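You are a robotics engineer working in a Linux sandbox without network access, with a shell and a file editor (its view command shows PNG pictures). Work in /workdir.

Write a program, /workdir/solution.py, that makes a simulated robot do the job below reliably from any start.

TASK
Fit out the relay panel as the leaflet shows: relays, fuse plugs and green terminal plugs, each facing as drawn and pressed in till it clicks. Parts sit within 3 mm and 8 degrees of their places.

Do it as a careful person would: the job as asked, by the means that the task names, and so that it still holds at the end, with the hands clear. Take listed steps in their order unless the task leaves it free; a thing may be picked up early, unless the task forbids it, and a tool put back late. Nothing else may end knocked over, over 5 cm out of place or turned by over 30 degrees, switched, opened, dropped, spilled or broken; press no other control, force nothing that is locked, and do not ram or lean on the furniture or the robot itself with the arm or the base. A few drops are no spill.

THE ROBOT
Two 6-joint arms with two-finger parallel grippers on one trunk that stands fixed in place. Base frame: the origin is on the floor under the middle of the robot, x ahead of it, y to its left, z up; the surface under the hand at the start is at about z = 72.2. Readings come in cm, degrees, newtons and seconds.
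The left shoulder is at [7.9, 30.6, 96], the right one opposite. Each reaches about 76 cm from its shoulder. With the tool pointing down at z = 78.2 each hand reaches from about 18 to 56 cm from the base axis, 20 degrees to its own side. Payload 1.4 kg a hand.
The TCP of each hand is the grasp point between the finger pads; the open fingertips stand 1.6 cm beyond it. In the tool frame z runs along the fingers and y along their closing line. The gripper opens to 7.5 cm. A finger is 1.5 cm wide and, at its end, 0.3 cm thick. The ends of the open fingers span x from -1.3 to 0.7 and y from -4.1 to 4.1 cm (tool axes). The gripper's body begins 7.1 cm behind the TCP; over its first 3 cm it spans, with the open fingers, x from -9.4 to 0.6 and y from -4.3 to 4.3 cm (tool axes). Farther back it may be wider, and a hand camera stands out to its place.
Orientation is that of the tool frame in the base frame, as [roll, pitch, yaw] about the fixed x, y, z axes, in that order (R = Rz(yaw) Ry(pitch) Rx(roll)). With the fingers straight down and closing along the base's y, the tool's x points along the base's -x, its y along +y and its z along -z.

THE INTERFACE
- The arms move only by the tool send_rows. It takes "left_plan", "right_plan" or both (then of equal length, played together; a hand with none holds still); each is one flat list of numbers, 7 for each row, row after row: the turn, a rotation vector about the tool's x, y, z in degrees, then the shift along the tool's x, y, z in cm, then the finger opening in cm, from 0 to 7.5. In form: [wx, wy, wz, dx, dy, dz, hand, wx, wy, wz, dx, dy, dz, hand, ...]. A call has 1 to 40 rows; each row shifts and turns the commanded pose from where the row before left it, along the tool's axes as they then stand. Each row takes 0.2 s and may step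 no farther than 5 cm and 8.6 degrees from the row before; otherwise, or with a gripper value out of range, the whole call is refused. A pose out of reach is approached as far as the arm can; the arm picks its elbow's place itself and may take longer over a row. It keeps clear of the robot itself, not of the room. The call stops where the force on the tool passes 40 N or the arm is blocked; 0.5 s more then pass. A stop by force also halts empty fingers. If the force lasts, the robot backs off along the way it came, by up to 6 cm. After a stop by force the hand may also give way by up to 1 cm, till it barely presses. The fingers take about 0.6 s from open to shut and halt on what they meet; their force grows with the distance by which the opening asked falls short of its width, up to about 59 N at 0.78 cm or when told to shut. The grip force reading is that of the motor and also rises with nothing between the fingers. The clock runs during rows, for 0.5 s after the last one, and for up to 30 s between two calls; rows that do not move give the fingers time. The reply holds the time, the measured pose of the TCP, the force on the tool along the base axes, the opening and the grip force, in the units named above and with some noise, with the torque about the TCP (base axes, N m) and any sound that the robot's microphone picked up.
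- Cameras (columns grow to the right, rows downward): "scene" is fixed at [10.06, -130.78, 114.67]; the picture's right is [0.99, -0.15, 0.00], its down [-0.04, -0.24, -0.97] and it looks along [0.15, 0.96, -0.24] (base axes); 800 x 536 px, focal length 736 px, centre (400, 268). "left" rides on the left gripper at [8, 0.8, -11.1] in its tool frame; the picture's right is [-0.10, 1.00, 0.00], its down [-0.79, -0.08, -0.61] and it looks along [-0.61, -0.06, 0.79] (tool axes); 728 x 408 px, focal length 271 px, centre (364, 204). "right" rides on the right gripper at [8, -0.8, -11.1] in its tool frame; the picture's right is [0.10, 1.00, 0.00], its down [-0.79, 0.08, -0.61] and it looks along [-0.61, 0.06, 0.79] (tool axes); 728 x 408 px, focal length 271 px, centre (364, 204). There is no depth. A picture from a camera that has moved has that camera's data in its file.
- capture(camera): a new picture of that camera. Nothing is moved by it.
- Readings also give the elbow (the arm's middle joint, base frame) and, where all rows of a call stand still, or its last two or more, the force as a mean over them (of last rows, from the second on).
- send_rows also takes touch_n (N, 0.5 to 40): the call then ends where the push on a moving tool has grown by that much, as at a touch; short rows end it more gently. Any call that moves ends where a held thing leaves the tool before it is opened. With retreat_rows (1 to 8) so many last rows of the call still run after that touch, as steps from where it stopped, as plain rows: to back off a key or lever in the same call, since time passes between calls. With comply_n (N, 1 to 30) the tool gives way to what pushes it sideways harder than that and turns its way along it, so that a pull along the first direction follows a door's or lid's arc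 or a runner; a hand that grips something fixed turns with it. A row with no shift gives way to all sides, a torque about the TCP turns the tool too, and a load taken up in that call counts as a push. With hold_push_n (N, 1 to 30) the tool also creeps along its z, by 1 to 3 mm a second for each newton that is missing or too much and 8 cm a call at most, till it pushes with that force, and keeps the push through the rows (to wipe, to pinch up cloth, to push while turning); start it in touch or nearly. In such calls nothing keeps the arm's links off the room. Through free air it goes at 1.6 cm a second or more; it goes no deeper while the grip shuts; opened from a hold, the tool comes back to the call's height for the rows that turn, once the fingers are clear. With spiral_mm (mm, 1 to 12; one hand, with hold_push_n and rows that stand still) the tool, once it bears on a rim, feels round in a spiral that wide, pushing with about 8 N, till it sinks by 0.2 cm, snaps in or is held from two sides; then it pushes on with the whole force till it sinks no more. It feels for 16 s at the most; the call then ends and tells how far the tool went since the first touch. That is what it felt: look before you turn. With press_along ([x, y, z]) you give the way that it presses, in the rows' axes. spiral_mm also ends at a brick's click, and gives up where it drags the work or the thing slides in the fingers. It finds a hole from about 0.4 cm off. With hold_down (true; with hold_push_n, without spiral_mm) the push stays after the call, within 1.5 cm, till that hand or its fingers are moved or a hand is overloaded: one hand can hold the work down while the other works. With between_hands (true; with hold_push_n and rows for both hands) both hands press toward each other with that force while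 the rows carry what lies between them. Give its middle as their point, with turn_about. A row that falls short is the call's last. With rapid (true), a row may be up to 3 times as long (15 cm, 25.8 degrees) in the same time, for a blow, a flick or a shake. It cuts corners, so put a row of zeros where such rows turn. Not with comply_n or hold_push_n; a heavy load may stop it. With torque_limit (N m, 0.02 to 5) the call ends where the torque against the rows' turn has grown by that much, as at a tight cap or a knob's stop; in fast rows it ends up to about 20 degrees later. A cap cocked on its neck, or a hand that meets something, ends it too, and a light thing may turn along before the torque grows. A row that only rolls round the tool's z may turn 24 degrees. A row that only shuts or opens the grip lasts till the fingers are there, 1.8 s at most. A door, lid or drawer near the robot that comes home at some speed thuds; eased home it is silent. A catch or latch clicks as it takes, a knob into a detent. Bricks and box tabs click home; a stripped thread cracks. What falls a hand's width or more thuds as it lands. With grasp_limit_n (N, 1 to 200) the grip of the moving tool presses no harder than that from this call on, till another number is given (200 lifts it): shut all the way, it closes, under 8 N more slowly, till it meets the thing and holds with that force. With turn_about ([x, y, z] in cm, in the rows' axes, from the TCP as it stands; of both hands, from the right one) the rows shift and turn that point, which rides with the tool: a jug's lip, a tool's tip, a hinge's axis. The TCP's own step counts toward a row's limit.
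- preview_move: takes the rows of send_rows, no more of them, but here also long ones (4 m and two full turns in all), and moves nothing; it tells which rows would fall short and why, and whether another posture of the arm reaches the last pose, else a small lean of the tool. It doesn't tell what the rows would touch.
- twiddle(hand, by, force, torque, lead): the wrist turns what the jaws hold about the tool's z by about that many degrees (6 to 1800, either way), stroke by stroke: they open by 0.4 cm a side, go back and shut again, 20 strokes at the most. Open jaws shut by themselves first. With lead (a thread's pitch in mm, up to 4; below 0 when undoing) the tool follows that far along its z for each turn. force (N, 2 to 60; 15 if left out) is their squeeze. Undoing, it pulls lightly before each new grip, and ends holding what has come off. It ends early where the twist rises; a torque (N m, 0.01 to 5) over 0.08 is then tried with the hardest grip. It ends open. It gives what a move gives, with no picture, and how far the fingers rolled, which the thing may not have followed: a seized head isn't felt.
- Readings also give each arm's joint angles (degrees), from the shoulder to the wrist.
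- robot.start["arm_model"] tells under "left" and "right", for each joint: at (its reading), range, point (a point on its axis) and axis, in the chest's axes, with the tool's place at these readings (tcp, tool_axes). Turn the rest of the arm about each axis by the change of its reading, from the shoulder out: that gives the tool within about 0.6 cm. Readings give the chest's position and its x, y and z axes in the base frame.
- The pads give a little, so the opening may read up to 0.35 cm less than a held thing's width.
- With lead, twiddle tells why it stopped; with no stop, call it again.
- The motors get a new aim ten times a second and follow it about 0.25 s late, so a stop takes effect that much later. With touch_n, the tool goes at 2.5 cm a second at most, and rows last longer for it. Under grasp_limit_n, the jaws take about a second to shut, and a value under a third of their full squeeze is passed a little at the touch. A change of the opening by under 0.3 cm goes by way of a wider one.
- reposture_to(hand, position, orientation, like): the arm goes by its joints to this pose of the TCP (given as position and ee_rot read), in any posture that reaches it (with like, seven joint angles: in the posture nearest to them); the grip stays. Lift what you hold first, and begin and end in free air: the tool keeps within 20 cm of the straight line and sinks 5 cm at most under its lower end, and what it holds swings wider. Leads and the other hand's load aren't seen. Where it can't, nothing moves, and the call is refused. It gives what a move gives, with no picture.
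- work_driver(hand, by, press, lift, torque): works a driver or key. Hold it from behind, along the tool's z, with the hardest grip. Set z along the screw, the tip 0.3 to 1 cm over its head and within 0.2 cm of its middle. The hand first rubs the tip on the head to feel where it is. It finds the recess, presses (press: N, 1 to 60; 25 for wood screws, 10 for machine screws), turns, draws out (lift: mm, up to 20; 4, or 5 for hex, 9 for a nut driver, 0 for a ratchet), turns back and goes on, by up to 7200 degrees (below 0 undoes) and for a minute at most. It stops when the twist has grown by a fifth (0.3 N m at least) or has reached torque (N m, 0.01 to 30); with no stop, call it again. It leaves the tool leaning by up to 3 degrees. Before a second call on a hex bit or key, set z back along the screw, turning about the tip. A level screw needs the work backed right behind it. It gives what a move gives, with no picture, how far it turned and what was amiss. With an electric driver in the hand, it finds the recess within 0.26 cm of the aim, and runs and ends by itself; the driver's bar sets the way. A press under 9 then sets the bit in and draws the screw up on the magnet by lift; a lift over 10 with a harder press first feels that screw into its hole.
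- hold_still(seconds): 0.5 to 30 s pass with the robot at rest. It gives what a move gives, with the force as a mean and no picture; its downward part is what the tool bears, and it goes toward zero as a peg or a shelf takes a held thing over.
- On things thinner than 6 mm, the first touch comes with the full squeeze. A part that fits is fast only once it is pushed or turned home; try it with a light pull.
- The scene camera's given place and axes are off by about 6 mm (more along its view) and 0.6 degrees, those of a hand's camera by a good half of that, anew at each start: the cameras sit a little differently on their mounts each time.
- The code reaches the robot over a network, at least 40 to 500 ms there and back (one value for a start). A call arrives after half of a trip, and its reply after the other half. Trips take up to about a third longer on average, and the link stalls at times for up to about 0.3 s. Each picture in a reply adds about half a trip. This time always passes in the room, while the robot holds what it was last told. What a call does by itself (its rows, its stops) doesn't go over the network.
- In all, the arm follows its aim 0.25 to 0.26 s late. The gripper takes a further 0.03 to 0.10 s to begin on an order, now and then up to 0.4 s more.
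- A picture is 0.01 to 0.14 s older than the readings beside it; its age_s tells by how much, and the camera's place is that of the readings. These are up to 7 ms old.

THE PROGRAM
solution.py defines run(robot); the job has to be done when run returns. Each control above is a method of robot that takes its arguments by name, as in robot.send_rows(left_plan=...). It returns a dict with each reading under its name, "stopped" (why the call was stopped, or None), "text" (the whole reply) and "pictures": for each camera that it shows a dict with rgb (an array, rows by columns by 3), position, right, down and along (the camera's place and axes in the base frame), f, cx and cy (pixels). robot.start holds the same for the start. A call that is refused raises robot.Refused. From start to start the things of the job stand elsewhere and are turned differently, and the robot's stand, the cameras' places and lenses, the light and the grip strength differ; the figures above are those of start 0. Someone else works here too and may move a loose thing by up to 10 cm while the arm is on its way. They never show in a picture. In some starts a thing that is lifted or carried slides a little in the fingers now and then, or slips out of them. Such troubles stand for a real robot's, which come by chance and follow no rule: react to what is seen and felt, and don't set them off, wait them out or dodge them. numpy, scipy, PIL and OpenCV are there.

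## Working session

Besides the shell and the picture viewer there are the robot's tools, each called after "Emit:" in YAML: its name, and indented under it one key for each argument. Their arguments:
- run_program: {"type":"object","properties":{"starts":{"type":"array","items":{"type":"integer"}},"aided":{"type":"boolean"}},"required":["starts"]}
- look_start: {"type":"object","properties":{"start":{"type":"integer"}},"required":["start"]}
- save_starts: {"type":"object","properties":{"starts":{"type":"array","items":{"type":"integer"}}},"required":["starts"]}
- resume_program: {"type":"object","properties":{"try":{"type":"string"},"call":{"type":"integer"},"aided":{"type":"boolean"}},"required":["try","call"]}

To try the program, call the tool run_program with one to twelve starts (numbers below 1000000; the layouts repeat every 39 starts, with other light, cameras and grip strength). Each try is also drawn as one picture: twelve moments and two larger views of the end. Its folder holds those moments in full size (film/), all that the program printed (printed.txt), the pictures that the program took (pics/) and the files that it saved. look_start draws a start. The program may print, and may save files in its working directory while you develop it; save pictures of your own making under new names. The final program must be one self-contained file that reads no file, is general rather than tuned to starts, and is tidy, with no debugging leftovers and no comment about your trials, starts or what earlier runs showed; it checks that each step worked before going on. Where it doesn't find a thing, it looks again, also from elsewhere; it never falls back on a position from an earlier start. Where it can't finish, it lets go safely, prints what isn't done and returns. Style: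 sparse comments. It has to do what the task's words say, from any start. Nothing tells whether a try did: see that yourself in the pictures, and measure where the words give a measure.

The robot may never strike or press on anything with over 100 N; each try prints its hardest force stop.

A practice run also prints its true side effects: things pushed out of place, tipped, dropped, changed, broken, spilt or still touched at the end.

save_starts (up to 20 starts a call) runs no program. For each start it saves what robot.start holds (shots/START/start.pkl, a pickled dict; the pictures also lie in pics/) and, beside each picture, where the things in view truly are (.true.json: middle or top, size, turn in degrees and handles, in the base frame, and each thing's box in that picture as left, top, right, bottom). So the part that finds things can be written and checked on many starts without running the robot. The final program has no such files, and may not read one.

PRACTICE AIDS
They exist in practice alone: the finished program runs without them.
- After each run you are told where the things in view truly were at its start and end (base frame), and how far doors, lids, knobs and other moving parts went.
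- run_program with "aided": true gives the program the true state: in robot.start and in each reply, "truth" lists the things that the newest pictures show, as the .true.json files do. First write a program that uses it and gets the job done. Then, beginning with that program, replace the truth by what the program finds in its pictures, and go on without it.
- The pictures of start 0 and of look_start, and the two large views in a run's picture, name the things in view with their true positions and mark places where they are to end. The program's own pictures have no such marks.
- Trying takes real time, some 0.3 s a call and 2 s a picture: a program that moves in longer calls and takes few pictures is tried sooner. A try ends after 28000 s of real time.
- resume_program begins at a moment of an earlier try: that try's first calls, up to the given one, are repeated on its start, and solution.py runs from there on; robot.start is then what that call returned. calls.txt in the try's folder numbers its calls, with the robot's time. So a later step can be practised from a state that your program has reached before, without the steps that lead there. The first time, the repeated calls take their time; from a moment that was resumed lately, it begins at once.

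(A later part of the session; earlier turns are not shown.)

```bash
cd /workdir && cat src/j_skills.py dev/t3.py dev/hook.py dev/fake.py dump.py build.py dev/s.py dev/ed.py
```

```text
# ---------------------------------------------------------------- handling the parts

class Fitter(Bench):
    def clear_for(self, arm):
        self.park(self.other(arm))
        return arm

    def close_look(self, arm, place, earlier=()):
        """A picture of a place from nearby, and from another side than earlier ones."""
        def preference(q, sight):
            cost = 0.5 * length(q - arm.q) + 6 * np.abs(sight[:, 2] + 0.88)
            return cost + sum(2 * unit(sight[:, :2]) @ unit((place - p.camera[:3, 3])[:2]) for p in earlier)

        self.travel(arm, self.viewpoint(arm, place, 19, preference))
        return self.look(arm)

    def examine(self, part):
        """Finds out how a loose part lies; gives the ranked guesses."""
        arm = self.clear_for(self.arms[int(part.place[1] < 0)])
        picture = self.close_look(arm, part.place)
        part.guess = None
        self.note_parts(picture)
        if part not in self.loose:
            raise Trouble("the part is no longer there")
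        guesses = identify(picture, part.colour, part.place, self.on_strip(part.place))
        say('examine', part.colour, [(g.kind.name[:5], rest_of(g.T), round(float(g.cost), 2)) for g in guesses[:3]], support(guesses[0], picture, part.colour))
        pictures = [picture]
        while guesses[1].cost - guesses[0].cost < 0.6 and len(pictures) < 3:
            pictures.append(self.close_look(arm, guesses[0].centre, pictures))
            guesses = self.review(part, guesses, pictures[-1])
        part.guess, part.place = guesses[0], guesses[0].centre
        self.note_parts(pictures[-1], part)
        return guesses

    def on_strip(self, place):
        return bool(self.strips) and Obstacles(self.strips).distances(np.r_[place[:2], TABLE + 0.7][None]).min() < -0.3

    def review(self, part, guesses, picture):
        place = guesses[0].centre
        guesses = match_outlines(picture, part.colour, guesses[:14], place, 1.2)
        guesses = rank_guesses(guesses, [picture], part.colour, place, ON_TABLE)
        say('review', part.colour, [(g.kind.name[:5], rest_of(g.T), round(float(g.cost), 2)) for g in guesses[:3]], support(guesses[0], picture, part.colour), guesses[0].centre - place)
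        return guesses

    def pick(self, part, seats):
        guesses = self.examine(part)
        cost, arm, G, opening = Planner(self, part.guess.kind, seats, part).pick(part.guess)
        if arm is None:
            raise Trouble("no way to grasp it")
        say('pick', arm.name, cost, G[:3, 1], G[:3, 2], opening)
        self.clear_for(arm)
        T = part.guess.T @ G
        rise = apply(part.guess.T, part.guess.kind.corners[0])[:, 2].max() + 1.2 - apply(T, FINGER_END)[:, 2].min()
        arm.grip = opening
        self.travel(arm, shifted(T, Z * rise))
        picture = self.look(arm)
        guess = self.review(part, guesses, picture)[0]
        if not guess.same_as(part.guess):
            raise Trouble("it lies otherwise than it seemed")
        flip = min(symmetries(guess.kind), key=lambda S: angle_between(guess.T @ S, part.guess.T))
        T = guess.T @ flip @ G
        arm.go(shifted(T, Z * (rise - 0.9)))
        arm.go(T)
        arm.settle(T, PAD, (0.12, 0.15, 0.12), T[:3, :3], 4)
        held = Guess(guess.kind, inv(arm.tool) @ T @ inv(G))
        arm.set_grip(0, 4)
        say('shut', arm.opening, span(guess.kind, G), twist_between(T, arm.tool)[3:], arm.force)
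        held.colour = part.colour
        held.T[1, 3] -= held.centre[1]
        arm.held = held
        self.loose.remove(part)
        self.cleared.append(part.place)
        arm.go(shifted(arm.tool, 3.5 * Z))
        self.see_held(arm, self.look(arm))
        return arm

    def see_held(self, arm, picture):
        held, view = arm.held, picture.copy()
        view.camera = arm.mount
        view.mask_hand(arm.mount, fingers=False)
        held.cost = 0
        seen = rank_guesses([held], [view], held.colour, held.centre, IN_HAND)[0]
        say('held', np.degrees(rotvec(seen.T[:3, :3] @ held.T[:3, :3].T)), seen.centre - held.centre, round(seen.cost, 2), round(support(seen, view, held.colour), 2), arm.opening)
        held.T = seen.T
        picture.extra = dict(fit=(held.kind.name, arm.tool @ held.T))

    def hand_over(self, giver, H, planner):
        taker, held = self.other(giver), giver.held
        kind, G = held.kind, inv(held.T)
        P = planner.meeting(giver, G, H)
        say('meet', P[:3, 3], H[:3, 1], H[:3, 2], tail_top(kind, G))
        self.travel(giver, P @ G)
        self.see_held(giver, self.look(giver))
        taker.grip = span(kind, H) + 1.6
        self.travel(taker, giver.tool @ held.T @ shifted(H, 7 * Z))
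        shift = np.zeros(3)
        for rise in (3, kind.size[2] + 0.3 - apply(H, FINGER_END)[:, 2].min()):
            taker.go(shifted(giver.tool @ held.T, shift) @ shifted(H, rise * Z))
            picture = self.look(taker)
            guess = Guess(kind, shifted(giver.tool @ held.T, shift))
            seen = self.see_offered(giver, guess, picture)
            say('offered', (seen.centre - guess.centre) @ guess.T[:3, :3], angle_between(seen.T, guess.T))
            shift += seen.centre - guess.centre
        T = seen.T @ H
        taker.go(T, 0.5)
        taker.settle(T, PAD, (0.1, 0.12, 0.12), T[:3, :3], 4)
        taken = Guess(kind, inv(taker.tool) @ seen.T)
        self.snap(giver)
        taker.set_grip(0, 4)
        say('taken', taker.opening, span(kind, H), twist_between(T, taker.tool)[3:])
        taken.colour = held.colour
        taken.T[1, 3] -= taken.centre[1]
        giver.read(taker.reply)
        giver.set_grip(span(kind, G) + 1.4, 3)
        giver.held, taker.held = None, taken
        giver.go(shifted(giver.tool @ pose(p=-4 * Z), -1.5 * P[:3, 2]))
        taker.read(giver.reply)
        self.park(giver)
        self.see_held(taker, self.look(taker))
        return taker

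    def see_offered(self, giver, guess, picture):
        colour = giver.held.colour
        for coarse in (True, False):
            view = picture.copy()
            if coarse:
                guess = match_outlines(view, colour, [guess], guess.centre, 1.0, facing=True)[0]
            tool = guess.T @ inv(giver.held.T)
            eye = apply(inv(tool), view.camera[:3, 3])
            for rim in finger_rims(giver.opening):
                if eye[1] / rim[4, 1] > 1:
                    view.hide(apply(tool, np.vstack([rim, rim[-1] * (1, 0, 1) + rim[4] * Y])))
            guess = rank_guesses([guess], [view], colour, guess.centre, stiffness(1, 0.3), (8, 5, 3, 2.5, 2, 1.5))[0]
        picture.extra = dict(fit=(guess.kind.name, guess.T))
        return guess

    def put_down(self, arm, P):
        held = arm.held
        T = P @ inv(held.T)
        self.travel(arm, shifted(T, 2 * Z))
        self.look(arm)
        arm.go(shifted(T, 0.4 * Z))
        arm.go(shifted(T, -0.1 * Z), 0.25)
        part = Loose(held.colour, apply(P, held.kind.centre))
        part.votes, part.guess = 4, Guess(held.kind, P)
        arm.set_grip(arm.opening + 2, 3)
        arm.held = None
        self.loose.append(part)
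        arm.go(shifted(arm.tool, 4.5 * Z))
        return part

    def line_up(self, arm, goal):
        self.travel(arm, self.calibration.panel @ shifted(goal, (FOOT + 1.6) * Z) @ inv(arm.held.T))
        for k in range(3):
            picture = self.look(arm)
            self.see_held(arm, picture)
            P = (self.calibration.panel if picture.panel is None else picture.panel) @ goal
            tip = apply(arm.held.T, -FOOT * Z)
            miss = apply(inv(P) @ arm.tool, tip)
            say('line up', miss, np.degrees(twist_between(P, arm.tool @ arm.held.T)[:3]), picture.panel is not None and twist_between(self.calibration.panel @ goal, P)[3:])
            if k and length(miss[:2]) < 0.1 or k == 2:
                break
            T = shifted(P, (FOOT + 0.3) * Z) @ inv(arm.held.T)
            if not k:
                arm.go(T, 0.5)
            arm.settle(T, tip, (0.06, 0.06, 0.2))
        return P
def rep(a,P):
    print(a.reply['clock'],a.reply['stopped'],{k:v for k,v in a.reply.items() if not k.startswith(('left_','right_','chest')) and k not in('text','clock','stopped','pictures') and 'allow' not in k},'tip',apply(inv(P)@a.tool@a.held.T,-FOOT*Z),'F',a.force,a.opening)
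def run(robot):
    t0=_tm.time()
    b=Fitter(robot)
    for a in b.arms:a.repose(a.model.joints(pose(turn(Z, 15 * a.side) @ DOWN, (27, 41 * a.side, TABLE + 25))))
    try:
        b.survey();say('survey',_tm.time()-t0,b.arms[1].reply['clock'])
        for colour in ('orange','blue','red','green'):
            seats=[s for s in b.seats if s.colour==colour and not s.filled]
            part=min([p for p in b.loose if p.colour==colour],key=lambda p:p.place[0])
            arm=b.pick(part,seats)
            for i in range(5):
                pl=Planner(b,arm.held.kind,seats);G=inv(arm.held.T)
                c1,seat,goal=pl.finish(arm,G);c2,H=pl.takeover(arm,G);c3,P=pl.put_down(arm,G,arm.tool@arm.held.T);say('next',c1,c2,c3)
                if c1<=min(c2,c3)+1:break
                if c2<c3+1:arm=b.hand_over(arm,H,pl)
                else:arm=b.pick(b.put_down(arm,P),seats)
            P=b.line_up(arm,goal)
            arm.go(shifted(P,(FOOT-.2)*Z)@inv(arm.held.T),.25);rep(arm,P)
            arm.send([arm.aim]*5,hold_push_n=25,spiral_mm=4,press_along=(-P[:3,2]@arm.tool[:3,:3]).tolist());rep(arm,P)
            p=b.look(arm);b.see_held(arm,p)
            if p.panel is not None:say('seated',twist_between(p.panel@goal,arm.tool@arm.held.T))
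            arm.aim=arm.q.copy();arm.send([arm.aim]*2);rep(arm,P)
            arm.set_grip(arm.opening+1.2,3);rep(arm,P);arm.held=None;seat.filled=True
            T=shifted(arm.tool,5*Z);arm.go(T);say('up',arm.tool[:3,3]-T[:3,3],_tm.time()-t0);arm.repose(arm.q);b.look(arm)
        for a in b.arms:b.park(a)
    finally:save(b)
import pickle as _pk, time as _tm
np.set_printoptions(precision=2,suppress=True,linewidth=170)
LOG=[];_snap=Bench.snap;_T0=_tm.process_time()
def _s(self,arm):
    p=_snap(self,arm);p.n=len(LOG);LOG.append(p);p.held=[(a.name,a.held.kind.name,a.held.T.copy(),a.tool) for a in self.arms if a.held]
    for o in LOG[-45:-40]:o.cache.clear()
    return p
Bench.snap=_s
def say(*a): print(f'[{len(LOG)} {_tm.process_time()-_T0:.0f}]',*a)
def save(b,**k):
    _pk.dump(dict(pics=[dict(h=p.arm.name,q=p.q,slack=p.slack,panel=p.panel,camera=p.camera,mount=p.arm.mount,width=p.width,held=p.held,**getattr(p,'extra',{})) for p in LOG],
      views=b.calibration.views,place=b.calibration.place,errors=[a.model.errors for a in b.arms],bare=b.bare,sheet=b.sheet,strips=b.strips,**k),open('log.pkl','wb'))
"""Kinematic stand-in for the robot with a painted camera: for logic and planning only."""
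import sys,time,traceback,glob;sys.path[:0]=['/workdir','/workdir/dev']
import s as S
from s import *
RGB=dict(orange=(225,120,30),blue=(35,90,200),purple=(140,60,180),red=(225,40,35),yellow=(225,200,30),green=(95,190,85))
MC={PLATE:(170,168,165),BLACK:(50,50,50),HOLE:(12,12,12),WHITE:(228,225,220),BOARD:(45,90,48),GREEN:(85,175,75),METAL:(190,190,190),SCREW:(110,110,110)}
def scene(s,seed=0):
    tr=truth(s%39);rng=np.random.default_rng(s+seed);parts=[];fix=[]
    pt=[t for t in tr if 'panel' in t['name']][0];panel=flat_pose([*pt['centre'][:2],pt['yaw']]);sheet=flat_pose([pt['centre'][0]+19,pt['centre'][1]-7,-90])
    for t in tr:
        n=t['name']
        if 'strip' in n: h=np.array(t['size'])/2;fix.append((flat_pose([*t['centre'][:2],t['yaw']]),np.array([[-h[0],-h[1],0],[h[0],h[1],1.4]])))
        elif n=='leaflet': sheet=flat_pose([*t['centre'][:2],t['yaw']])@pose(p=(0,-9.65,0))
        elif n.endswith(('relay','fuse plug','terminal plug')):
            k=RELAY if 'relay' in n else FUSE if 'fuse' in n else PLUGS[dict(thr=3,fou=4,fiv=5)[n[:3]]]
            R=turn(Z,t['yaw'])@turn(X,t['tilt']) if k is not FUSE else turn(Z,rng.uniform(0,360))@turn(Y,90)
            parts.append(dict(k=k,c=tcol(t),T=pose(R,t['centre']-R@k.bounds.mean(0)),by={},seated=False))
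    return panel,sheet,fix,parts
class Fake:
    class Refused(Exception):pass
    def __init__(s,n):
        rng=s.rng=np.random.default_rng(n);s.panel,s.sheet,s.fix,s.parts=scene(n);s.clock=0;s.npic=0;s.ncall=0;s.hits=[];st=start(n%39)
        s.m={h:ArmModel((6,30*d,96)) for h,d in SIDES.items()};s.q={h:readq(st,h) for h in SIDES};s.cmd={h:forward(s.q[h]) for h in SIDES};s.w={h:7.5 for h in SIDES}
        for m in s.m.values():m.errors[:12]=rng.normal(size=12)*ArmModel.SPREAD[:12]*.6
        s.mount={h:nudged(nominal_mount(d),rng.normal(size=6)*[.002,.002,.002,.2,.2,.3]) for h,d in SIDES.items()};s.start=s.reply()
    def tool(s,h):return s.m[h].tool(s.q[h])
    def reply(s,**k):
        r={'stopped':None,'text':' '.join(k),'clock':round(s.clock,1),'chest position':[0,0,96],**k}
        for h,d in SIDES.items():
            T=forward(s.q[h]);a=np.degrees(s.q[h]);r.update({h+'_position':T[:3,3]+s.m[h].shoulder,h+'_ee_rot':Rotation.from_matrix(T[:3,:3]).as_euler('xyz',degrees=True),h+'_width':s.w[h],h+'_force':[0,0,0],h+'_joint angles':[-d*a[0],a[1],0,a[2]+90,a[3],d*a[4]+90,-d*a[5]]})
        return r
    def step(s,h,T):
        q=inverse(T)
        if leeway(q)<-2:return False
        s.cmd[h]=T;f=friction(q);s.q[h]=np.clip(s.q[h],q-f,q+f);t=s.tool(h)
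        for p in s.parts:
            if h in p['by'] and not p['seated']:p['T']=t@p['by'][h]
        class A:model=s.m[h];mount=s.mount[h]
        it=[('table',pose(p=TABLE*Z),[(-200,-200,-20),(200,200,0)]),('sheet',s.sheet@SHEET,[(-21,0,-5),(21,29.7,0)])]+[('strip',*f) for f in s.fix]+[('panel',s.panel,b) for b in PANEL.boxes]+[(p['c'],p['T'],p['k'].bounds) for p in s.parts if not p['by']]
        B=moved(t,hand_balls(A,s.w[h]))
        if (B[:,2]-B[:,3]).min()<80 or B[:,0].max()>50:
            d=(Obstacles([i[1:] for i in it]).distances(B[:,:3])-B[:,3]*.7).min(1)
            if d.min()<-.12:s.hits.append((it[d.argmin()][0],round(float(d.min()),1),s.npic))
        return True
    def grip(s,h,w):
        t=s.tool(h);s.w[h]=w
        for p in s.parts:
            L=inv(t)@p['T'];k=p['k'];ax=abs(L[1,:3]).argmax();sp=np.ptp(k.bounds,axis=0)[ax]
            if h in p['by']:
                if w>sp:
                    del p['by'][h]
                    if not p['by'] and not p['seated']:
                        u=p['T'][:3,:3]@RESTS[rest_of(p['T']),2];R=rot(unit(np.cross(u,Z))*np.arccos(min(u[2],1)))@p['T'][:3,:3];p['T']=resting(k,R,apply(p['T'],k.centre))
                else:s.w[h]=sp-.1
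            elif w<sp-.2 and Obstacles([(L,k.bounds)]).distances(np.array([[0,0,1.3],[-.5,0,.8],[.4,0,1.3]])).min()<-.05:
                u=L[:3,ax]*np.sign(L[1,ax]);c=apply(L,k.bounds.mean(0));R=rot(unit(np.cross(u,Y))*np.arccos(min(u[1],1)))@L[:3,:3];p['by'][h]=pose(R,c*(1,0,1)-R@k.bounds.mean(0));s.w[h]=sp-.1
    def send_rows(s,**k):
        h='left' if 'left_plan' in k else 'right';rows=np.array(k[h+'_plan']).reshape(-1,7);assert len(rows)<=40 and length(rows[:,:3]).max()<8.6 and length(rows[:,3:6]).max()<5 and 0<=rows[:,6].min() and rows[:,6].max()<=7.5;s.clock+=.7;s.ncall+=1
        for r in rows:
            s.clock+=.2;s.grip(h,r[6])
            if not s.step(h,nudged(s.cmd[h],np.r_[np.radians(r[:3]),r[3:6]])):return s.reply(**{'out of reach':1})
            for p in s.parts:
              if h in p['by'] and not p['seated']:
                for st in sum(leaflet_steps(),[]):
                  for f in symmetries(p['k']):
                    G=s.panel@st.T@f;D=inv(G)@p['T'];tip=apply(D,-FOOT*Z)
                    if st.kind is p['k'] and st.colour==p['c'] and length(tip[:2])<.3 and tip[2]<(.5 if 'hold_push_n' in k else -.5) and angle_between(G,p['T'])<6:
                        s.q[h]=s.m[h].joints(G@inv(p['by'][h]));s.cmd[h]=forward(s.q[h]);p['T']=G;p['seated']=True;s.clock+=4;return s.reply(sound='click')
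        return s.reply()
    def reposture_to(s,hand,position,orientation):
        s.step(hand,pose(Rotation.from_euler('xyz',orientation,degrees=True).as_matrix(),position-s.m[hand].shoulder));s.clock+=1;return s.reply()
    def capture(s,camera):
        s.npic+=1;C=s.tool(camera)@s.mount[camera];Ci=inv(C);K=2;im=np.full((408*K,728*K,3),150,np.uint8)
        def poly(P,col):
            L=apply(Ci,P);o=[]
            for a,b in zip(L,np.roll(L,-1,0)):
                if a[2]>1:o.append(a)
                if (a[2]>1)!=(b[2]>1):o.append(a+(b-a)*(1-a[2])/(b[2]-a[2]))
            if len(o)>2:o=np.array(o);cv2.fillPoly(im,[(((o[:,:2]/o[:,2:]*271.2+(364,204))*K-.5)*8).round().astype(np.int32)],tuple(map(float,col)),8,3)
        def cube(T,b,col):
            e=apply(inv(T),C[:3,3])
            for a in range(3):
                for i in(0,1):
                    if (e[a]-b[i][a])*(2*i-1)>0:
                        v=[(b[0][j]+.008,b[1][j]-.008) for j in range(3)];v[a]=(b[i][a],);n=T[:3,a]*(2*i-1);poly(apply(T,grid(*v)[[0,1,3,2]]),np.array(col)*(.7+.3*n[2]+.1*n[0]+.05*n[1]))
        poly(np.array([[17,-55,TABLE],[95,-55,TABLE],[95,70,TABLE],[17,70,TABLE]]),(25,140,125));cube(s.panel,PANEL.boxes[0],MC[PLATE])
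        for T,b in s.fix:cube(T,b,(235,165,178))
        far=lambda T,b:-length((apply(T,np.mean(b,0))-C[:3,3])[:2])
        D=[((0 if p['T'][2,3]<74.6 and length((p['T'][:3,3]-C[:3,3])[:2])>length((s.panel[:3,3]-C[:3,3])[:2]) else 9,-length(p['T'][:3,3]-C[:3,3])),p) for p in s.parts]+[((round(b[0,2]/.8),far(s.panel,b)) if b[1,2]-b[0,2]>.05 else (round(b[0,2]/.8)-.5,0),(b,m)) for b,m in list(zip(PANEL.boxes,PANEL.materials))[1:]]
        poly(apply(s.sheet@SHEET,[(-21,0,0),(21,0,0),(21,29.7,0),(-21,29.7,0)]),(220,218,212))
        for _,p in sorted(D,key=lambda d:d[0]):
            if isinstance(p,tuple):cube(s.panel,p[0],MC[p[1]]);continue
            k=p['k'];e=apply(inv(p['T']),C[:3,3]);b0=k.boxes[0]
            for i in sorted(range(len(k.boxes)),key=lambda i:0 if i==0 else (1 if (((k.boxes[i,0]>b0[1]-.02)&(e>b0[1]))|((k.boxes[i,1]<b0[0]+.02)&(e<b0[0]))).any() else -i)):
                m=k.materials[i];c=np.array(RGB[p['c']]);cube(p['T'],k.boxes[i],c if m==BODY else c*.8+45 if m==PRINT else MC[m])
        for h in sorted(SIDES,key=lambda h:h==camera):
            t=s.tool(h);e=apply(inv(t),C[:3,3])
            for rim in finger_rims(s.w[h]):
                if h==camera and any(h in p['by'] for p in s.parts):rim=np.vstack([rim[4:],rim[-1]*(1,0,1)+rim[4]*Y])
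                elif h!=camera and e[1]/rim[4,1]<1:continue
                poly(apply(t,rim),(42,42,42))
            cube(t,[(-7.4,-s.w[h]/2-2.3,-11),(.7,s.w[h]/2+2.3,-5.4)],(55,55,55))
        im[335*K:,250*K:480*K]=45
        im=cv2.GaussianBlur(cv2.resize(im,(728,408),interpolation=cv2.INTER_AREA),(0,0),.5);s.last=im
        return {'pictures':{camera:dict(rgb=im,f=271.2,cx=364.,cy=204.)}}
if __name__=='__main__':
    import os,io,contextlib;os.chdir('/tmp');code=compile(open('/workdir/solution.py').read(),'/workdir/solution.py','exec')
    for n in map(int,sys.argv[1:]):
        r=Fake(n);t=time.time();g={};exec(code,g)
        with open(f'/tmp/fake{n}.txt','w') as f,contextlib.redirect_stdout(f):
            try:g['run'](r)
            except Exception:traceback.print_exc(limit=-3)
        cv2.imwrite('/workdir/v/f.png',r.last[:,:,::-1])
        print(n,'seated',sum(p['seated'] for p in r.parts),'of',len(r.parts),'clock',round(r.clock),'pics',r.npic,'calls',r.ncall,'cpu',round(time.time()-t),'hits',list({(a,c):(a,b,c) for a,b,c in r.hits}.values())[:6],flush=True)
import json,sys,glob
def truth(s):
    out=[]
    for c in ('scene','right','left'):
        for t in json.load(open(f'shots/{s}/pics/000_{c}.true.json'))['things']:
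            if not any(o['name']==t['name'] and o['centre']==t['centre'] for o in out):
                t['cams']=c[0]; out.append(t)
            else:
                [o for o in out if o['name']==t['name'] and o['centre']==t['centre']][0]['cams']+=c[0]
    return out
if __name__=='__main__':
  for s in map(int,sys.argv[1:]):
    print('---',s)
    for t in truth(s): print(' ',t['name'][:18],t['centre'],t['size'] if 'strip' in t['name'] or 'panel' in t['name'] else '',t['yaw'],t['tilt'],t['cams'],{k:v for k,v in t.items() if k not in('name','centre','size','yaw','tilt','foot_top_z','box','cams')} or '')
import glob,sys
def source(extra=()):
    return '\n\n'.join(open(f).read().strip('\n')+'\n' for f in sorted(glob.glob('/workdir/src/*.py'))+list(extra))
if __name__=='__main__':
    s=source(sys.argv[1:]);compile(s,'solution.py','exec');open('/workdir/solution.py','w').write(s);print(s.count('\n'),'lines')
import sys,glob,pickle,time,json
sys.path[:0]=['/workdir']
for _f in sorted(glob.glob('/workdir/src/*.py')): exec(compile(open(_f).read(),_f,'exec'))
from mont import mont
from dump import truth
np.set_printoptions(precision=3,suppress=True,linewidth=170)
def load(name): return pickle.load(open(glob.glob(f'/workdir/runs/{name}/log.pkl')[0],'rb'))
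def pics(L,tag=None): return [e for e in L if e['kind']=='pic' and (tag is None or e['tag'] in tag)]
def start(s): return pickle.load(open(f'/workdir/shots/{s}/start.pkl','rb'))
def big(rgb,k=3): return cv2.resize(np.ascontiguousarray(rgb[:,:,::-1]),None,fx=k,fy=k,interpolation=cv2.INTER_CUBIC)
def dots(im,uv,k=3,c=(0,255,255),r=1.2):
    for p in uv: cv2.circle(im,tuple(np.round((p*k-.5)*16).astype(int).tolist()),int(r*16),c,-1,16,4)
def readq(r,h): return inverse(pose(Rotation.from_euler('xyz',r[h+'_ee_rot'],degrees=True).as_matrix(),np.array(r[h+'_position'])-(6,30*SIDES[h],96)))
def replay(name,verbose=False):
    L=load(name);M={h:ArmModel((6,30*s,96)) for h,s in SIDES.items()};cal=Calibration(list(M.values()));sl={h:np.zeros(6) for h in M};ql={};out=[]
    mt={h:fit_mount([Picture(e['pic'],np.eye(4),nominal_mount(s),7.5) for e in pics(L) if e['h']==h][:3],s) for h,s in SIDES.items()}
    for e in L:
        h=e['h'];q=readq(e['r'],h);sl[h]=np.clip(sl[h]+np.degrees(q-ql.get(h,q))/.25,-1,1);ql[h]=q
        if e['kind']!='pic':continue
        p=Picture(e['pic'],M[h].tool(q,sl[h])@mt[h],mt[h],e['r'][h+'_width']);t=time.time();p.e=e;p.state=(M[h],q,sl[h],mt[h]);out.append(p);ex=None
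        if not cal.views[cal.models.index(M[h])]: C,H,n,g=search_panel(p)
        else:
            ex,S=cal.expect(*p.state);C,H,n,g=track_panel(p,ex,ex,np.linalg.inv(S),(10,7,5,3,2,2))
        if verbose:print(h,e['tag'],n,round(g,2),round(time.time()-t,2),None if ex is None else twist_between(ex@inv(mt[h]),C@inv(mt[h]))*([57.3]*3+[1]*3))
        if g>.45 and n>60: cal.add(*p.state,C,H)
        p.cache.clear()
    for p in out:p.camera=p.state[0].tool(*p.state[1:3])@p.state[3]
    return cal,out
def crop(p,kind,T,k=3,half=42,text=''):
    c=np.round(p.project(apply(T,kind.centre)));im=big(cv2.getRectSubPix(p.raw,(2*half,2*half),tuple(map(float,c-.5))),k)
    pts,*_=visible_edges(kind,p,inv(T)@p.camera,False);dots(im,p.project(apply(T,pts))-c+half,k,(255,255,255),.5)
    for i,t in enumerate(text.split('\n')):cv2.putText(im,t,(2,12+13*i),0,.42,(255,255,255),1,16)
    return im
def tcol(t): return 'green' if 'terminal' in t['name'] else t['name'].split()[0]
def sub(path,*pairs):
    p='/workdir/src/'+path;s=open(p).read()
    for a,b in zip(pairs[::2],pairs[1::2]):
        assert s.count(a)==1,(s.count(a),a)
        s=s.replace(a,b)
    open(p,'w').write(s)
def between(path,a,b,new):
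    p='/workdir/src/'+path;s=open(p).read();assert s.count(a)==1,(s.count(a),a)
    i=s.index(a);j=s.index(b,i+len(a)) if b else len(s)
    open(p,'w').write(s[:i]+new+s[j:])
```

```bash
cd /workdir && sed -i "s#f'shots/{s}#f'/workdir/shots/{s}#" dump.py && export OPENBLAS_NUM_THREADS=1 && python3 build.py dev/hook.py dev/t3.py && python3 dump.py 0 && timeout 550 python3 dev/fake.py 0; cat /tmp/fake0.txt
```

```text
1737 lines
--- 0
  relay panel [39.9, -9.0, 74.2] [25.0, 17.0, 4.0] -77.0 0 srl 
  orange relay [40.7, 16.5, 74.4]  85.0 0 srl 
  blue relay [26.2, 32.8, 75.1]  -68.0 0 srl 
  blue relay [42.1, 8.7, 74.4]  -61.0 0 srl 
  orange relay [55.9, 17.7, 74.4]  -112.0 0 srl 
  purple relay [25.3, -11.0, 74.4]  -112.0 0 srl 
  red fuse plug [21.4, -39.5, 72.8]  107.0 90 srl 
  yellow fuse plug [40.1, -24.5, 72.8]  99.0 90 srl 
  three way terminal [50.7, -41.0, 73.0]  171.0 90 srl 
  five way terminal  [41.6, -47.4, 73.0]  -111.0 90 srl 
  four way terminal  [54.4, -35.5, 73.0]  164.0 90 srl 
  fuse strip [41.3, -31.8, 72.9] [10.0, 5.2, 1.4] -86.0 0 srl 
  plug strip [32.5, -34.5, 72.9] [17.4, 5.2, 1.4] -90.0 0 srl 
  relay strip [30.1, 23.1, 72.9] [26.0, 5.2, 1.4] -68.0 0 srl 
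  leaflet [68.1, -12.2, 85.5]  -81.0 0 srl 
0 seated 4 of 10 clock 290 pics 62 calls 113 cpu 22 hits []
[24 9] survey 8.630000829696655 97.0
[25 9] examine orange [('relay', 0, 0.01), ('relay', 0, 2.79), ('relay', 4, 4.43)] 1.0
[25 10] pick left 0.11519319472359373 [0. 1. 0.] [ 0.  0. -1.] 5.0
[26 10] review orange [('relay', 0, -0.01), ('relay', 0, 5.48), ('relay', 4, 8.9)] 1.0 [ 0.03 -0.09  0.06]
[26 10] shut 2.6999999999999997 2.8 [0.   0.01 0.  ] [0 0 0]
[27 10] held [-0.08  0.1  -0.23] [-0.06  0.01  0.11] 0.12 0.99 2.6999999999999997
[27 10] next 0.0041496861596714615 1000.0 3.0919330158762333
[28 11] held [-0.02 -0.03 -0.11] [ 0.  0. -0.] 0.3 1.0 2.6999999999999997
[28 11] line up [-0.03 -0.    1.59] [-0.08 -0.13  0.1 ] [0.02 0.01 0.02]
[29 11] held [ 0.05  0.02 -0.05] [ 0. -0. -0.] 0.24 1.0 2.6999999999999997
[29 11] line up [-0.03 -0.01  0.33] [0.07 0.14 0.07] [ 0.03  0.01 -0.  ]
118.9 None {} tip [ 0.   0.  -0.2] F [0 0 0] 2.6999999999999997
123.8 None {'sound': 'click'} tip [ 0.   0.  -0.8] F [0 0 0] 2.6999999999999997
[30 11] held [-0.15 -0.01 -0.06] [-0.    0.    0.01] 0.27 1.0 2.6999999999999997
[30 11] seated [ 0.    0.    0.01  0.01  0.01 -0.01]
124.9 None {} tip [-0.    0.01 -0.81] F [0 0 0] 2.6999999999999997
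126.2 None {} tip [-0.    0.01 -0.81] F [0 0 0] 3.8999999999999995
[30 11] up [ 0.   -0.    0.01] 11.029004573822021
[32 12] examine blue [('relay', 0, 0.01), ('relay', 0, 3.15), ('relay', 0, 4.54)] 1.0
[32 12] pick left 0.2400000000000007 [0. 1. 0.] [ 0.21  0.   -0.98] 5.0
[33 12] review blue [('relay', 0, 0.1), ('relay', 0, 5.63), ('relay', 0, 8.01)] 1.0 [-0.03  0.01 -0.02]
[33 12] shut 2.6999999999999997 2.8 [ 0.   -0.01  0.  ] [0 0 0]
[34 12] held [-0.06 -0.76 -0.1 ] [-0.09  0.01  0.1 ] 0.03 1.0 2.6999999999999997
[34 13] next 0.2102975946724972 1000.0 3.463305229138673
[35 13] held [-0.01 -0.04 -0.05] [ 0.  0. -0.] 0.28 1.0 2.6999999999999997
[35 13] line up [-0.    0.01  1.61] [ 0.05 -0.04  0.04] [ 0.   -0.01 -0.  ]
[36 13] held [ 0.01  0.01 -0.02] [ 0. -0. -0.] 0.24 1.0 2.6999999999999997
[36 13] line up [-0.   -0.    0.31] [0.02 0.01 0.03] [ 0.01 -0.   -0.  ]
147.5 None {} tip [ 0.01 -0.   -0.2 ] F [0 0 0] 2.6999999999999997
152.4 None {'sound': 'click'} tip [-0.03  0.   -0.77] F [0 0 0] 2.6999999999999997
[37 14] held [-0.15 -2.53  0.31] [-0.19 -0.    0.12] 0.2 0.99 2.6999999999999997
[37 14] seated [ 0.   -0.04 -0.    0.25  0.01 -0.06]
153.5 None {} tip [ 0.29  0.01 -0.86] F [0 0 0] 2.6999999999999997
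154.8 None {} tip [ 0.29  0.01 -0.86] F [0 0 0] 3.8999999999999995
[37 14] up [ 0.   -0.    0.01] 13.517330169677734
[39 14] examine red [('fuse ', 2, -0.2), ('fuse ', 2, 1.66), ('fuse ', 1, 2.43)] 1.0
[39 14] pick right 2.0625883208888625 [ 0. -1.  0.] [ 1.  0. -0.] 5.2
[40 15] review red [('fuse ', 2, -0.34), ('fuse ', 2, 3.3), ('fuse ', 1, 4.21)] 1.0 [-0.03 -0.01  0.01]
[40 15] shut 2.9 3.0 [0.   0.01 0.  ] [0 0 0]
[41 15] held [-0.06  0.26  0.08] [-0.04 -0.    0.1 ] -0.1 1.0 2.9
[41 15] next 1000.0 2.0 5.379770397049423
[41 15] meet [47.92 15.48 81.79] [1. 0. 0.] [ 0.  0. -1.] 1.3435819128608188
[42 16] held [-0.   -0.59 -0.01] [-0.    0.    0.01] -0.13 1.0 2.9
[43 16] offered [0.01 0.18 0.15] 0.4445492754639597
[44 16] offered [-0.    0.01 -0.01] 0.5675582867999723
[45 16] taken 1.2 1.3 [-0. -0. -0.]
[46 16] held [ 0.12 -0.8   0.06] [-0.04  0.02  0.05] 0.19 1.0 1.2
[46 16] next 0.001087822486081619 1000.0 1000.0
[47 17] held [ 0.09 -0.    0.04] [-0.   -0.    0.01] 0.24 1.0 1.2
[47 17] line up [0.   0.01 1.59] [-0.02  0.06 -0.04] [-0.   -0.01 -0.  ]
[48 17] held [ 0.06 -0.01  0.06] [ 0.   -0.   -0.01] 0.24 1.0 1.2
[48 17] line up [0.01 0.02 0.3 ] [-0.03  0.03 -0.06] [-0.01 -0.01 -0.  ]
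203.7 None {} tip [ 0.    0.   -0.21] F [0 0 0] 1.2
208.6 None {'sound': 'click'} tip [-0.02  0.05 -0.69] F [0 0 0] 1.2
[49 17] held [0.04 0.01 0.01] [ 0. -0. -0.] 0.26 1.0 1.2
[49 17] seated [-0.01  0.   -0.   -0.    0.06  0.13]
209.7 None {} tip [-0.01  0.06 -0.69] F [0 0 0] 1.2
211.0 None {} tip [-0.01  0.06 -0.69] F [0 0 0] 2.4
[49 17] up [-0.  0. -0.] 17.197099208831787
[51 18] examine green [('5 way', 1, 0.05), ('5 way', 1, 1.1), ('5 way', 1, 1.51)] 1.0
[51 19] pick right 2.8066666666666666 [-1.  0.  0.] [ 0. -1. -0.] 4.74
[52 19] review green [('5 way', 1, 0.14), ('5 way', 1, 2.0), ('5 way', 1, 2.7)] 1.0 [ 0.02 -0.02 -0.01]
[52 19] shut 2.44 2.54 [ 0.01 -0.    0.  ] [0 0 0]
[53 19] held [-0.07 -0.02  0.08] [-0.02 -0.    0.  ] 0.27 0.97 2.44
[53 19] next 1000.0 2.8066666666666666 6.231197471184597
[53 20] meet [45.43 14.78 85.14] [0. 1. 0.] [ 0.37  0.   -0.93] 0.7756158552424575
[54 20] held [-0.02  0.03 -0.03] [ 0.  0. -0.] 0.24 0.97 2.44
[55 20] offered [-0.   -0.07  0.08] 0.5084069407922417
[56 21] offered [-0.01 -0.01 -0.02] 0.524445783105971
[57 21] taken 1.5 1.6 [ 0. -0. -0.]
[58 21] held [-0.2  -0.29 -0.15] [-0.05  0.    0.1 ] 0.21 1.0 1.5
[58 21] next 0.7855892261400812 1000.0 1000.0
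[59 22] held [-0.24  3.18 -0.04] [ 0.01  0.   -0.07] 13.57 0.56 1.5
[59 22] line up [-0.11  0.01  1.67] [0.24 3.25 0.13] [-0.01 -0.01 -0.01]
[60 22] held [-0.    2.36 -0.01] [-0.08  0.    0.05] 15.9 0.59 1.5
[60 22] line up [ 0.03 -0.01  0.29] [0.08 2.34 0.01] [-0.01 -0.   -0.  ]
272.6 None {} tip [ 0.   0.  -0.2] F [0 0 0] 1.5
277.5 None {'sound': 'click'} tip [-0.1   0.01 -0.76] F [0 0 0] 1.5
[61 22] held [ 0.07  2.77 -0.28] [-0.44  0.    0.16] 19.92 0.43 1.5
[61 22] seated [0.   0.14 0.01 0.4  0.01 0.06]
278.6 None {} tip [ 0.29  0.01 -0.73] F [0 0 0] 1.5
279.9 None {} tip [ 0.29  0.01 -0.73] F [0 0 0] 2.7
[61 22] up [-0.  0.  0.] 22.16347360610962
```

Emit:
run_program:
  starts: [0]

```text
start 0: the program crashed; ended at 223 s after 119 calls; force stops 0; side effects: rp relay1 is still touched; picture: runs/011_start0/film.png
truly, at the start (base frame, cm): relay panel middle [39.9, -9.0, 74.2], turned -77.0 degrees; orange relay middle [40.7, 16.5, 74.4], turned 85.0 degrees; blue relay middle [26.2, 32.8, 75.1], turned -68.0 degrees; blue relay middle [42.1, 8.7, 74.4], turned -61.0 degrees; orange relay middle [55.9, 17.7, 74.4], turned -112.0 degrees; purple relay middle [25.3, -11.0, 74.4], turned -112.0 degrees; red fuse plug middle [21.4, -39.5, 72.8], turned 107.0 degrees; yellow fuse plug middle [40.1, -24.5, 72.8], turned 99.0 degrees; three way terminal plug middle [50.7, -41.0, 73.0], turned 171.0 degrees; five way terminal plug middle [41.6, -47.4, 73.0], turned -111.0 degrees; four way terminal plug middle [54.4, -35.5, 73.0], turned 164.0 degrees; fuse strip middle [41.3, -31.8, 72.9], turned -86.0 degrees; plug strip middle [32.5, -34.5, 72.9], turned -90.0 degrees; relay strip middle [30.1, 23.1, 72.9], turned -68.0 degrees; leaflet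 middle [68.1, -12.2, 85.5], turned -81.0 degrees
truly, at the end (base frame, cm): relay panel middle [39.9, -9.0, 74.2], turned -77.0 degrees; orange relay middle [41.7, 0.6, 78.1], turned -77.0 degrees; blue relay middle [42.2, -4.3, 81.4], turned -77.0 degrees; blue relay middle [42.1, 8.7, 74.4], turned -61.0 degrees; orange relay middle [55.9, 17.7, 74.4], turned -112.0 degrees; purple relay middle [25.3, -11.0, 74.4], turned -112.0 degrees; red fuse plug middle [21.4, -39.5, 72.8], turned 107.0 degrees; yellow fuse plug middle [40.1, -24.5, 72.8], turned 99.0 degrees; three way terminal plug middle [50.7, -41.0, 73.0], turned 171.0 degrees; five way terminal plug middle [41.6, -47.4, 73.0], turned -111.0 degrees; four way terminal plug middle [54.4, -35.5, 73.0], turned 164.0 degrees; plug strip middle [32.5, -34.5, 72.9], turned -90.0 degrees; leaflet middle [68.1, -12.2, 85.5], turned -81.0 degrees; fuse strip middle [41.3, -31.8, 72.9], turned -86.0 degrees; relay strip middle [30.1, 23.1, 72.9], turned -68.0 degrees
up [0.1  0.05 3.05] [ 0.78 -2.15 -0.6 ] [ 0.07 -0.   -0.02]
[29 11] held [ 0.07 -2.35  0.08] [ 0.04  0.   -0.02] 1.49 0.92 2.7
[29 11] line up [-0.07 -0.02  0.19] [-0.18 -2.25  0.11] [ 0.05 -0.04 -0.06]
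149.5 None {} tip [-0.04  0.03  0.  ] F [-8.5  8.4  0.4] 2.7
167.7 None {'the left tool went since the first touch': [-0.06, -0.02, -0.16]} tip [-0.16  0.26 -0.4 ] F [-1.6  -1.03  9.32] 2.7
[30 11] held [ 0.15 -0.17  0.07] [ 0.01 -0.   -0.02] 1.48 0.87 2.7
[30 11] seated [ 0.02 -0.03 -0.01  0.01  0.    0.52]
169.0 None {} tip [-0.14  0.23 -0.34] F [-8.57  3.5   9.04] 2.7
170.4 None {} tip [-1.43  0.22 -2.82] F [-2.47  0.43  3.94] 3.91
[30 11] up [-0.56  0.58 -3.13] 217.78827166557312
[32 12] examine blue [('relay', 0, 4.24), ('relay', 0, 4.65), ('relay', 0, 5.26)] 0.35294117647058826
[33 12] review blue [('relay', 0, 5.16), ('relay', 0, 9.03), ('relay', 5, 10.27)] 0.5700934579439252 [-0.09  0.06 -0.14]
[33 13] pick left 0.2400000000000007 [0. 1. 0.] [ 0.21  0.   -0.98] 5.0
[34 13] review blue [('relay', 0, 6.09), ('relay', 5, 13.32), ('relay', 5, 13.52)] 0.5391304347826087 [ 0.18  0.05 -0.27]
[34 13] shut 2.71 2.8 [ 0.02 -0.09  0.04] [0.04 1.62 3.12]
[35 13] held [ 0.04 -6.72 -0.08] [0.08 0.   0.02] 2.14 0.53 2.71
[35 13] next 1000.0 1000.0 3.459619061088481
[37 14] examine blue [('relay', 0, 0.1), ('relay', 0, 3.48), ('relay', 4, 4.56)] 1.0
[37 14] pick left 0.2400000000000007 [0. 1. 0.] [ 0.21  0.   -0.98] 5.0
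[38 15] review blue [('relay', 0, 0.22), ('relay', 0, 6.59), ('relay', 4, 8.12)] 1.0 [-0.02 -0.02 -0.28]
[38 15] shut 2.71 2.8 [-0.02 -0.05  0.05] [ 0.26 -0.4   2.91]
[39 15] held [-0.72 -1.39  0.13] [-0.07  0.01  0.08] 1.2 0.75 2.71
[39 15] next 0.1951070841316702 1000.0 3.2950659904627226
[40 15] held [ 0.12 -6.22  0.08] [ 0.06  0.02 -0.04] 1.67 0.56 2.71
[40 15] line up [ 0.75 -0.64  2.99] [ 0.33 -6.89 -0.67] [-0.03  0.17  0.03]
Traceback (most recent call last):
  File "solution.py", line 1728, in run
    P=b.line_up(arm,goal)
  File "solution.py", line 1691, in line_up
    arm.go(T, 0.5)
    ~~~~~~^^^^^^^^
  File "solution.py", line 904, in go
    path, before = self.line(T, step), self.q
                   ~~~~~~~~~^^^^^^^^^
  File "solution.py", line 884, in line
    raise Trouble("out of reach")
<run_path>.Trouble: out of reach
```

```bash
cd /workdir; head -20 runs/011_start0/printed.txt; sed -n 55,100p runs/011_start0/calls.txt | cut -c1-260
```

```text
[24 9] survey 123.98024010658264 112.4
[25 10] examine orange [('relay', 0, 0.83), ('relay', 0, 3.59), ('relay', 0, 3.76)] 0.5
[25 10] pick left 0.4420661777162754 [0. 1. 0.] [ 0.  0. -1.] 5.0
[26 10] review orange [('relay', 0, 0.95), ('relay', 0, 7.65), ('relay', 4, 7.99)] 0.9915966386554622 [-0.06 -0.22 -0.05]
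[26 10] shut 2.71 2.8 [0.02 0.15 0.04] [ 3.16 -0.15 -0.7 ]
[27 11] held [ 0.17 -0.68  0.08] [ 0.03 -0.    0.16] 0.72 0.87 2.71
[27 11] next 0.594640689554166 1000.0 3.316409741565936
[28 11] held [-0.02 -1.29  0.21] [ 0.01  0.01 -0.  ] 1.39 0.81 2.71
[28 11] line up [0.1  0.05 3.05] [ 0.78 -2.15 -0.6 ] [ 0.07 -0.   -0.02]
[29 11] held [ 0.07 -2.35  0.08] [ 0.04  0.   -0.02] 1.49 0.92 2.7
[29 11] line up [-0.07 -0.02  0.19] [-0.18 -2.25  0.11] [ 0.05 -0.04 -0.06]
149.5 None {} tip [-0.04  0.03  0.  ] F [-8.5  8.4  0.4] 2.7
167.7 None {'the left tool went since the first touch': [-0.06, -0.02, -0.16]} tip [-0.16  0.26 -0.4 ] F [-1.6  -1.03  9.32] 2.7
[30 11] held [ 0.15 -0.17  0.07] [ 0.01 -0.   -0.02] 1.48 0.87 2.7
[30 11] seated [ 0.02 -0.03 -0.01  0.01  0.    0.52]
169.0 None {} tip [-0.14  0.23 -0.34] F [-8.57  3.5   9.04] 2.7
170.4 None {} tip [-1.43  0.22 -2.82] F [-2.47  0.43  3.94] 3.91
[30 11] up [-0.56  0.58 -3.13] 217.78827166557312
[32 12] examine blue [('relay', 0, 4.24), ('relay', 0, 4.65), ('relay', 0, 5.26)] 0.35294117647058826
[33 12] review blue [('relay', 0, 5.16), ('relay', 0, 9.03), ('relay', 5, 10.27)] 0.5700934579439252 [-0.09  0.06 -0.14]
55 106.8 s capture
56 110.8 s send_rows
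57 111.6 s reposture_to
58 112.4 s send_rows
59 117.5 s send_rows
60 117.6 s capture
61 122.9 s send_rows
62 123.0 s capture
63 124.3 s send_rows
64 125.8 s send_rows
65 126.8 s send_rows
66 127.8 s send_rows
67 128.9 s send_rows
68 129.9 s send_rows
69 131.5 s send_rows
70 133.1 s send_rows
71 133.2 s capture
72 139.4 s send_rows
73 139.6 s capture
74 141.8 s send_rows
75 142.8 s send_rows
76 143.8 s send_rows
77 144.8 s send_rows
78 145.9 s send_rows
79 146.9 s send_rows
80 147.9 s send_rows
81 148.1 s capture
82 149.5 s send_rows
83 167.7 s send_rows
84 167.8 s capture
85 169.0 s send_rows
86 170.4 s send_rows
87 172.3 s send_rows
88 173.1 s reposture_to
89 173.9 s send_rows
90 174.1 s capture
91 177.4 s send_rows
92 177.6 s capture
93 182.2 s send_rows
94 182.3 s capture
95 187.4 s send_rows
96 187.5 s capture
97 189.1 s send_rows
98 190.5 s send_rows
99 192.1 s send_rows
100 193.7 s send_rows
```

View /workdir/runs/011_start0/film.png

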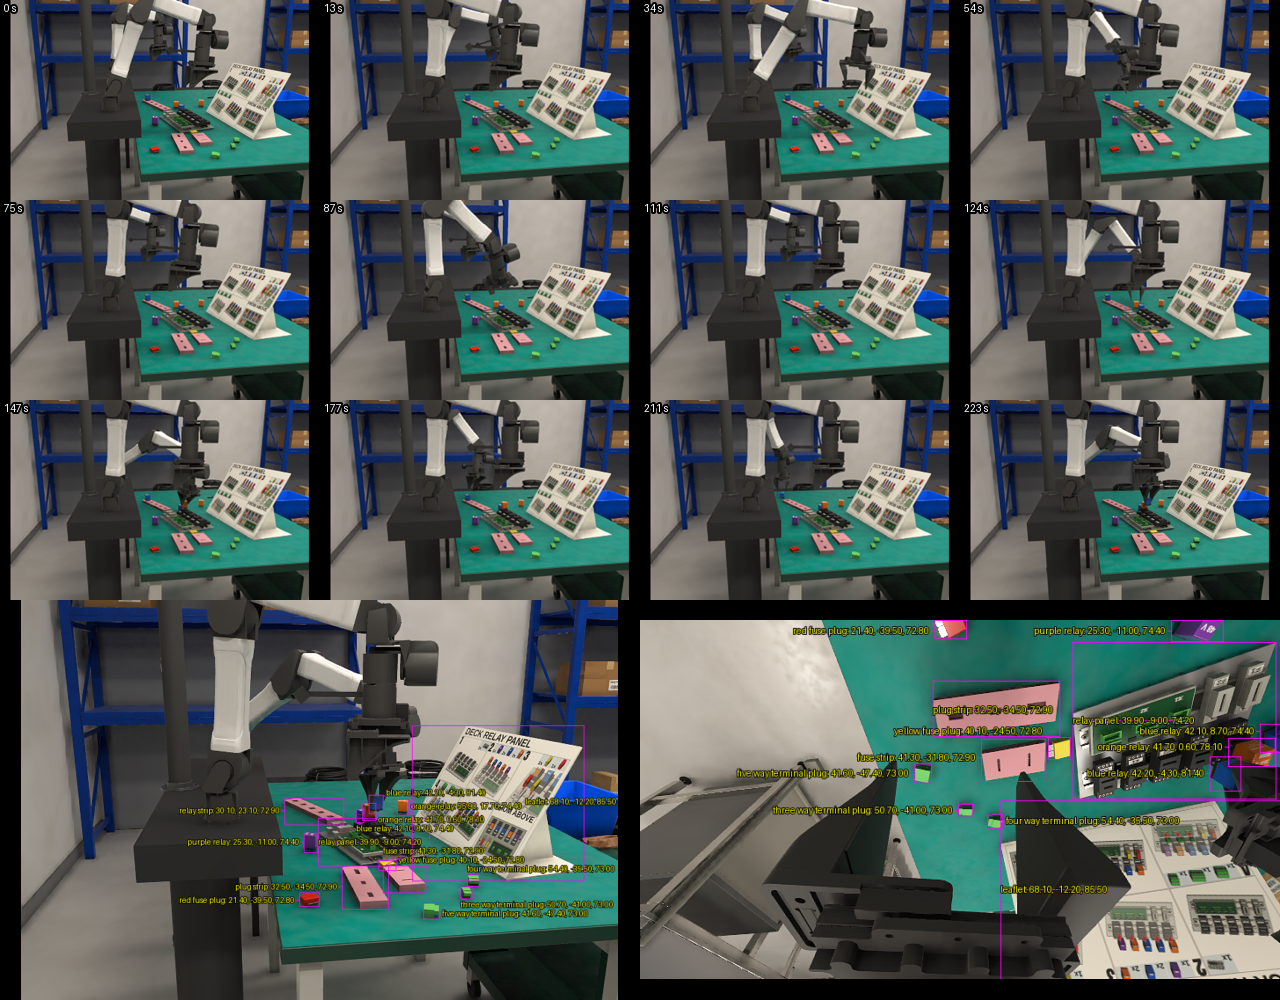

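```bash
cd /workdir && ls runs/011_start0/pics | tr '\n' ' '; cat mont.py; cd runs/011_start0/pics; python3 /workdir/mont.py 2 1 $(ls | sed -n '29,34p'); ls /workdir/v
```

```text
000_left.json 000_left.png 000_right.json 000_right.png 000_scene.json 000_scene.png 007_left.json 007_left.png 009_left.json 009_left.png 011_left.json 011_left.png 014_left.json 014_left.png 016_left.json 016_left.png 019_left.json 019_left.png 021_right.json 021_right.png 024_right.json 024_right.png 026_right.json 026_right.png 028_right.json 028_right.png 031_right.json 031_right.png 033_right.json 033_right.png 036_left.json 036_left.png 038_left.json 038_left.png 041_left.json 041_left.png 044_left.json 044_left.png 047_left.json 047_left.png 049_left.json 049_left.png 056_right.json 056_right.png 059_right.json 059_right.png 062_right.json 062_right.png 064_right.json 064_right.png 067_right.json 067_right.png 069_right.json 069_right.png 076_left.json 076_left.png 078_left.json 078_left.png 089_left.json 089_left.png 092_left.json 092_left.png 101_left.json 101_left.png 105_left.json 105_left.png 111_left.json 111_left.png 114_left.json 114_left.png 116_left.json 116_left.png 119_left.json 119_left.png 124_left.json 124_left.png 127_left.json 127_left.png 133_left.json 133_left.png 135_left.json 135_left.png 142_left.json 142_left.png 145_left.json 145_left.png import cv2,numpy as np,sys
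def mont(ims,cols,path,scale=1.0):
    ims=[cv2.imread(i) if isinstance(i,str) else i for i in ims]
    if scale!=1: ims=[cv2.resize(i,None,fx=scale,fy=scale,interpolation=cv2.INTER_CUBIC if scale>1 else cv2.INTER_AREA) for i in ims]
    h=max(i.shape[0] for i in ims);w=max(i.shape[1] for i in ims)
    rows=(len(ims)+cols-1)//cols
    out=np.zeros((rows*h,cols*w,3),np.uint8)
    for k,i in enumerate(ims): out[k//cols*h:k//cols*h+i.shape[0],k%cols*w:k%cols*w+i.shape[1]]=i
    cv2.imwrite(path,out)
if __name__=='__main__':
    mont(sys.argv[3:],int(sys.argv[1]),'v/a.png',float(sys.argv[2]))
a.png
b.png
c.png
f.png
m0.png
m1.pngTraceback (most recent call last):
  File "/workdir/mont.py", line 11, in <module>
    mont(sys.argv[3:],int(sys.argv[1]),'v/a.png',float(sys.argv[2]))
    ~~~~^^^^^^^^^^^^^^^^^^^^^^^^^^^^^^^^^^^^^^^^^^^^^^^^^^^^^^^^^^^^
  File "/workdir/mont.py", line 5, in mont
    h=max(i.shape[0] for i in ims);w=max(i.shape[1] for i in ims)
  File "/workdir/mont.py", line 5, in <genexpr>
    h=max(i.shape[0] for i in ims);w=max(i.shape[1] for i in ims)
          ^^^^^^^
AttributeError: 'NoneType' object has no attribute 'shape'
```

```bash
cd /workdir && P=runs/011_start0/pics; python3 mont.py 2 1 $P/089_left.png $P/092_left.png $P/101_left.png $P/105_left.png $P/111_left.png $P/145_left.png
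```

```text
(no output)
```

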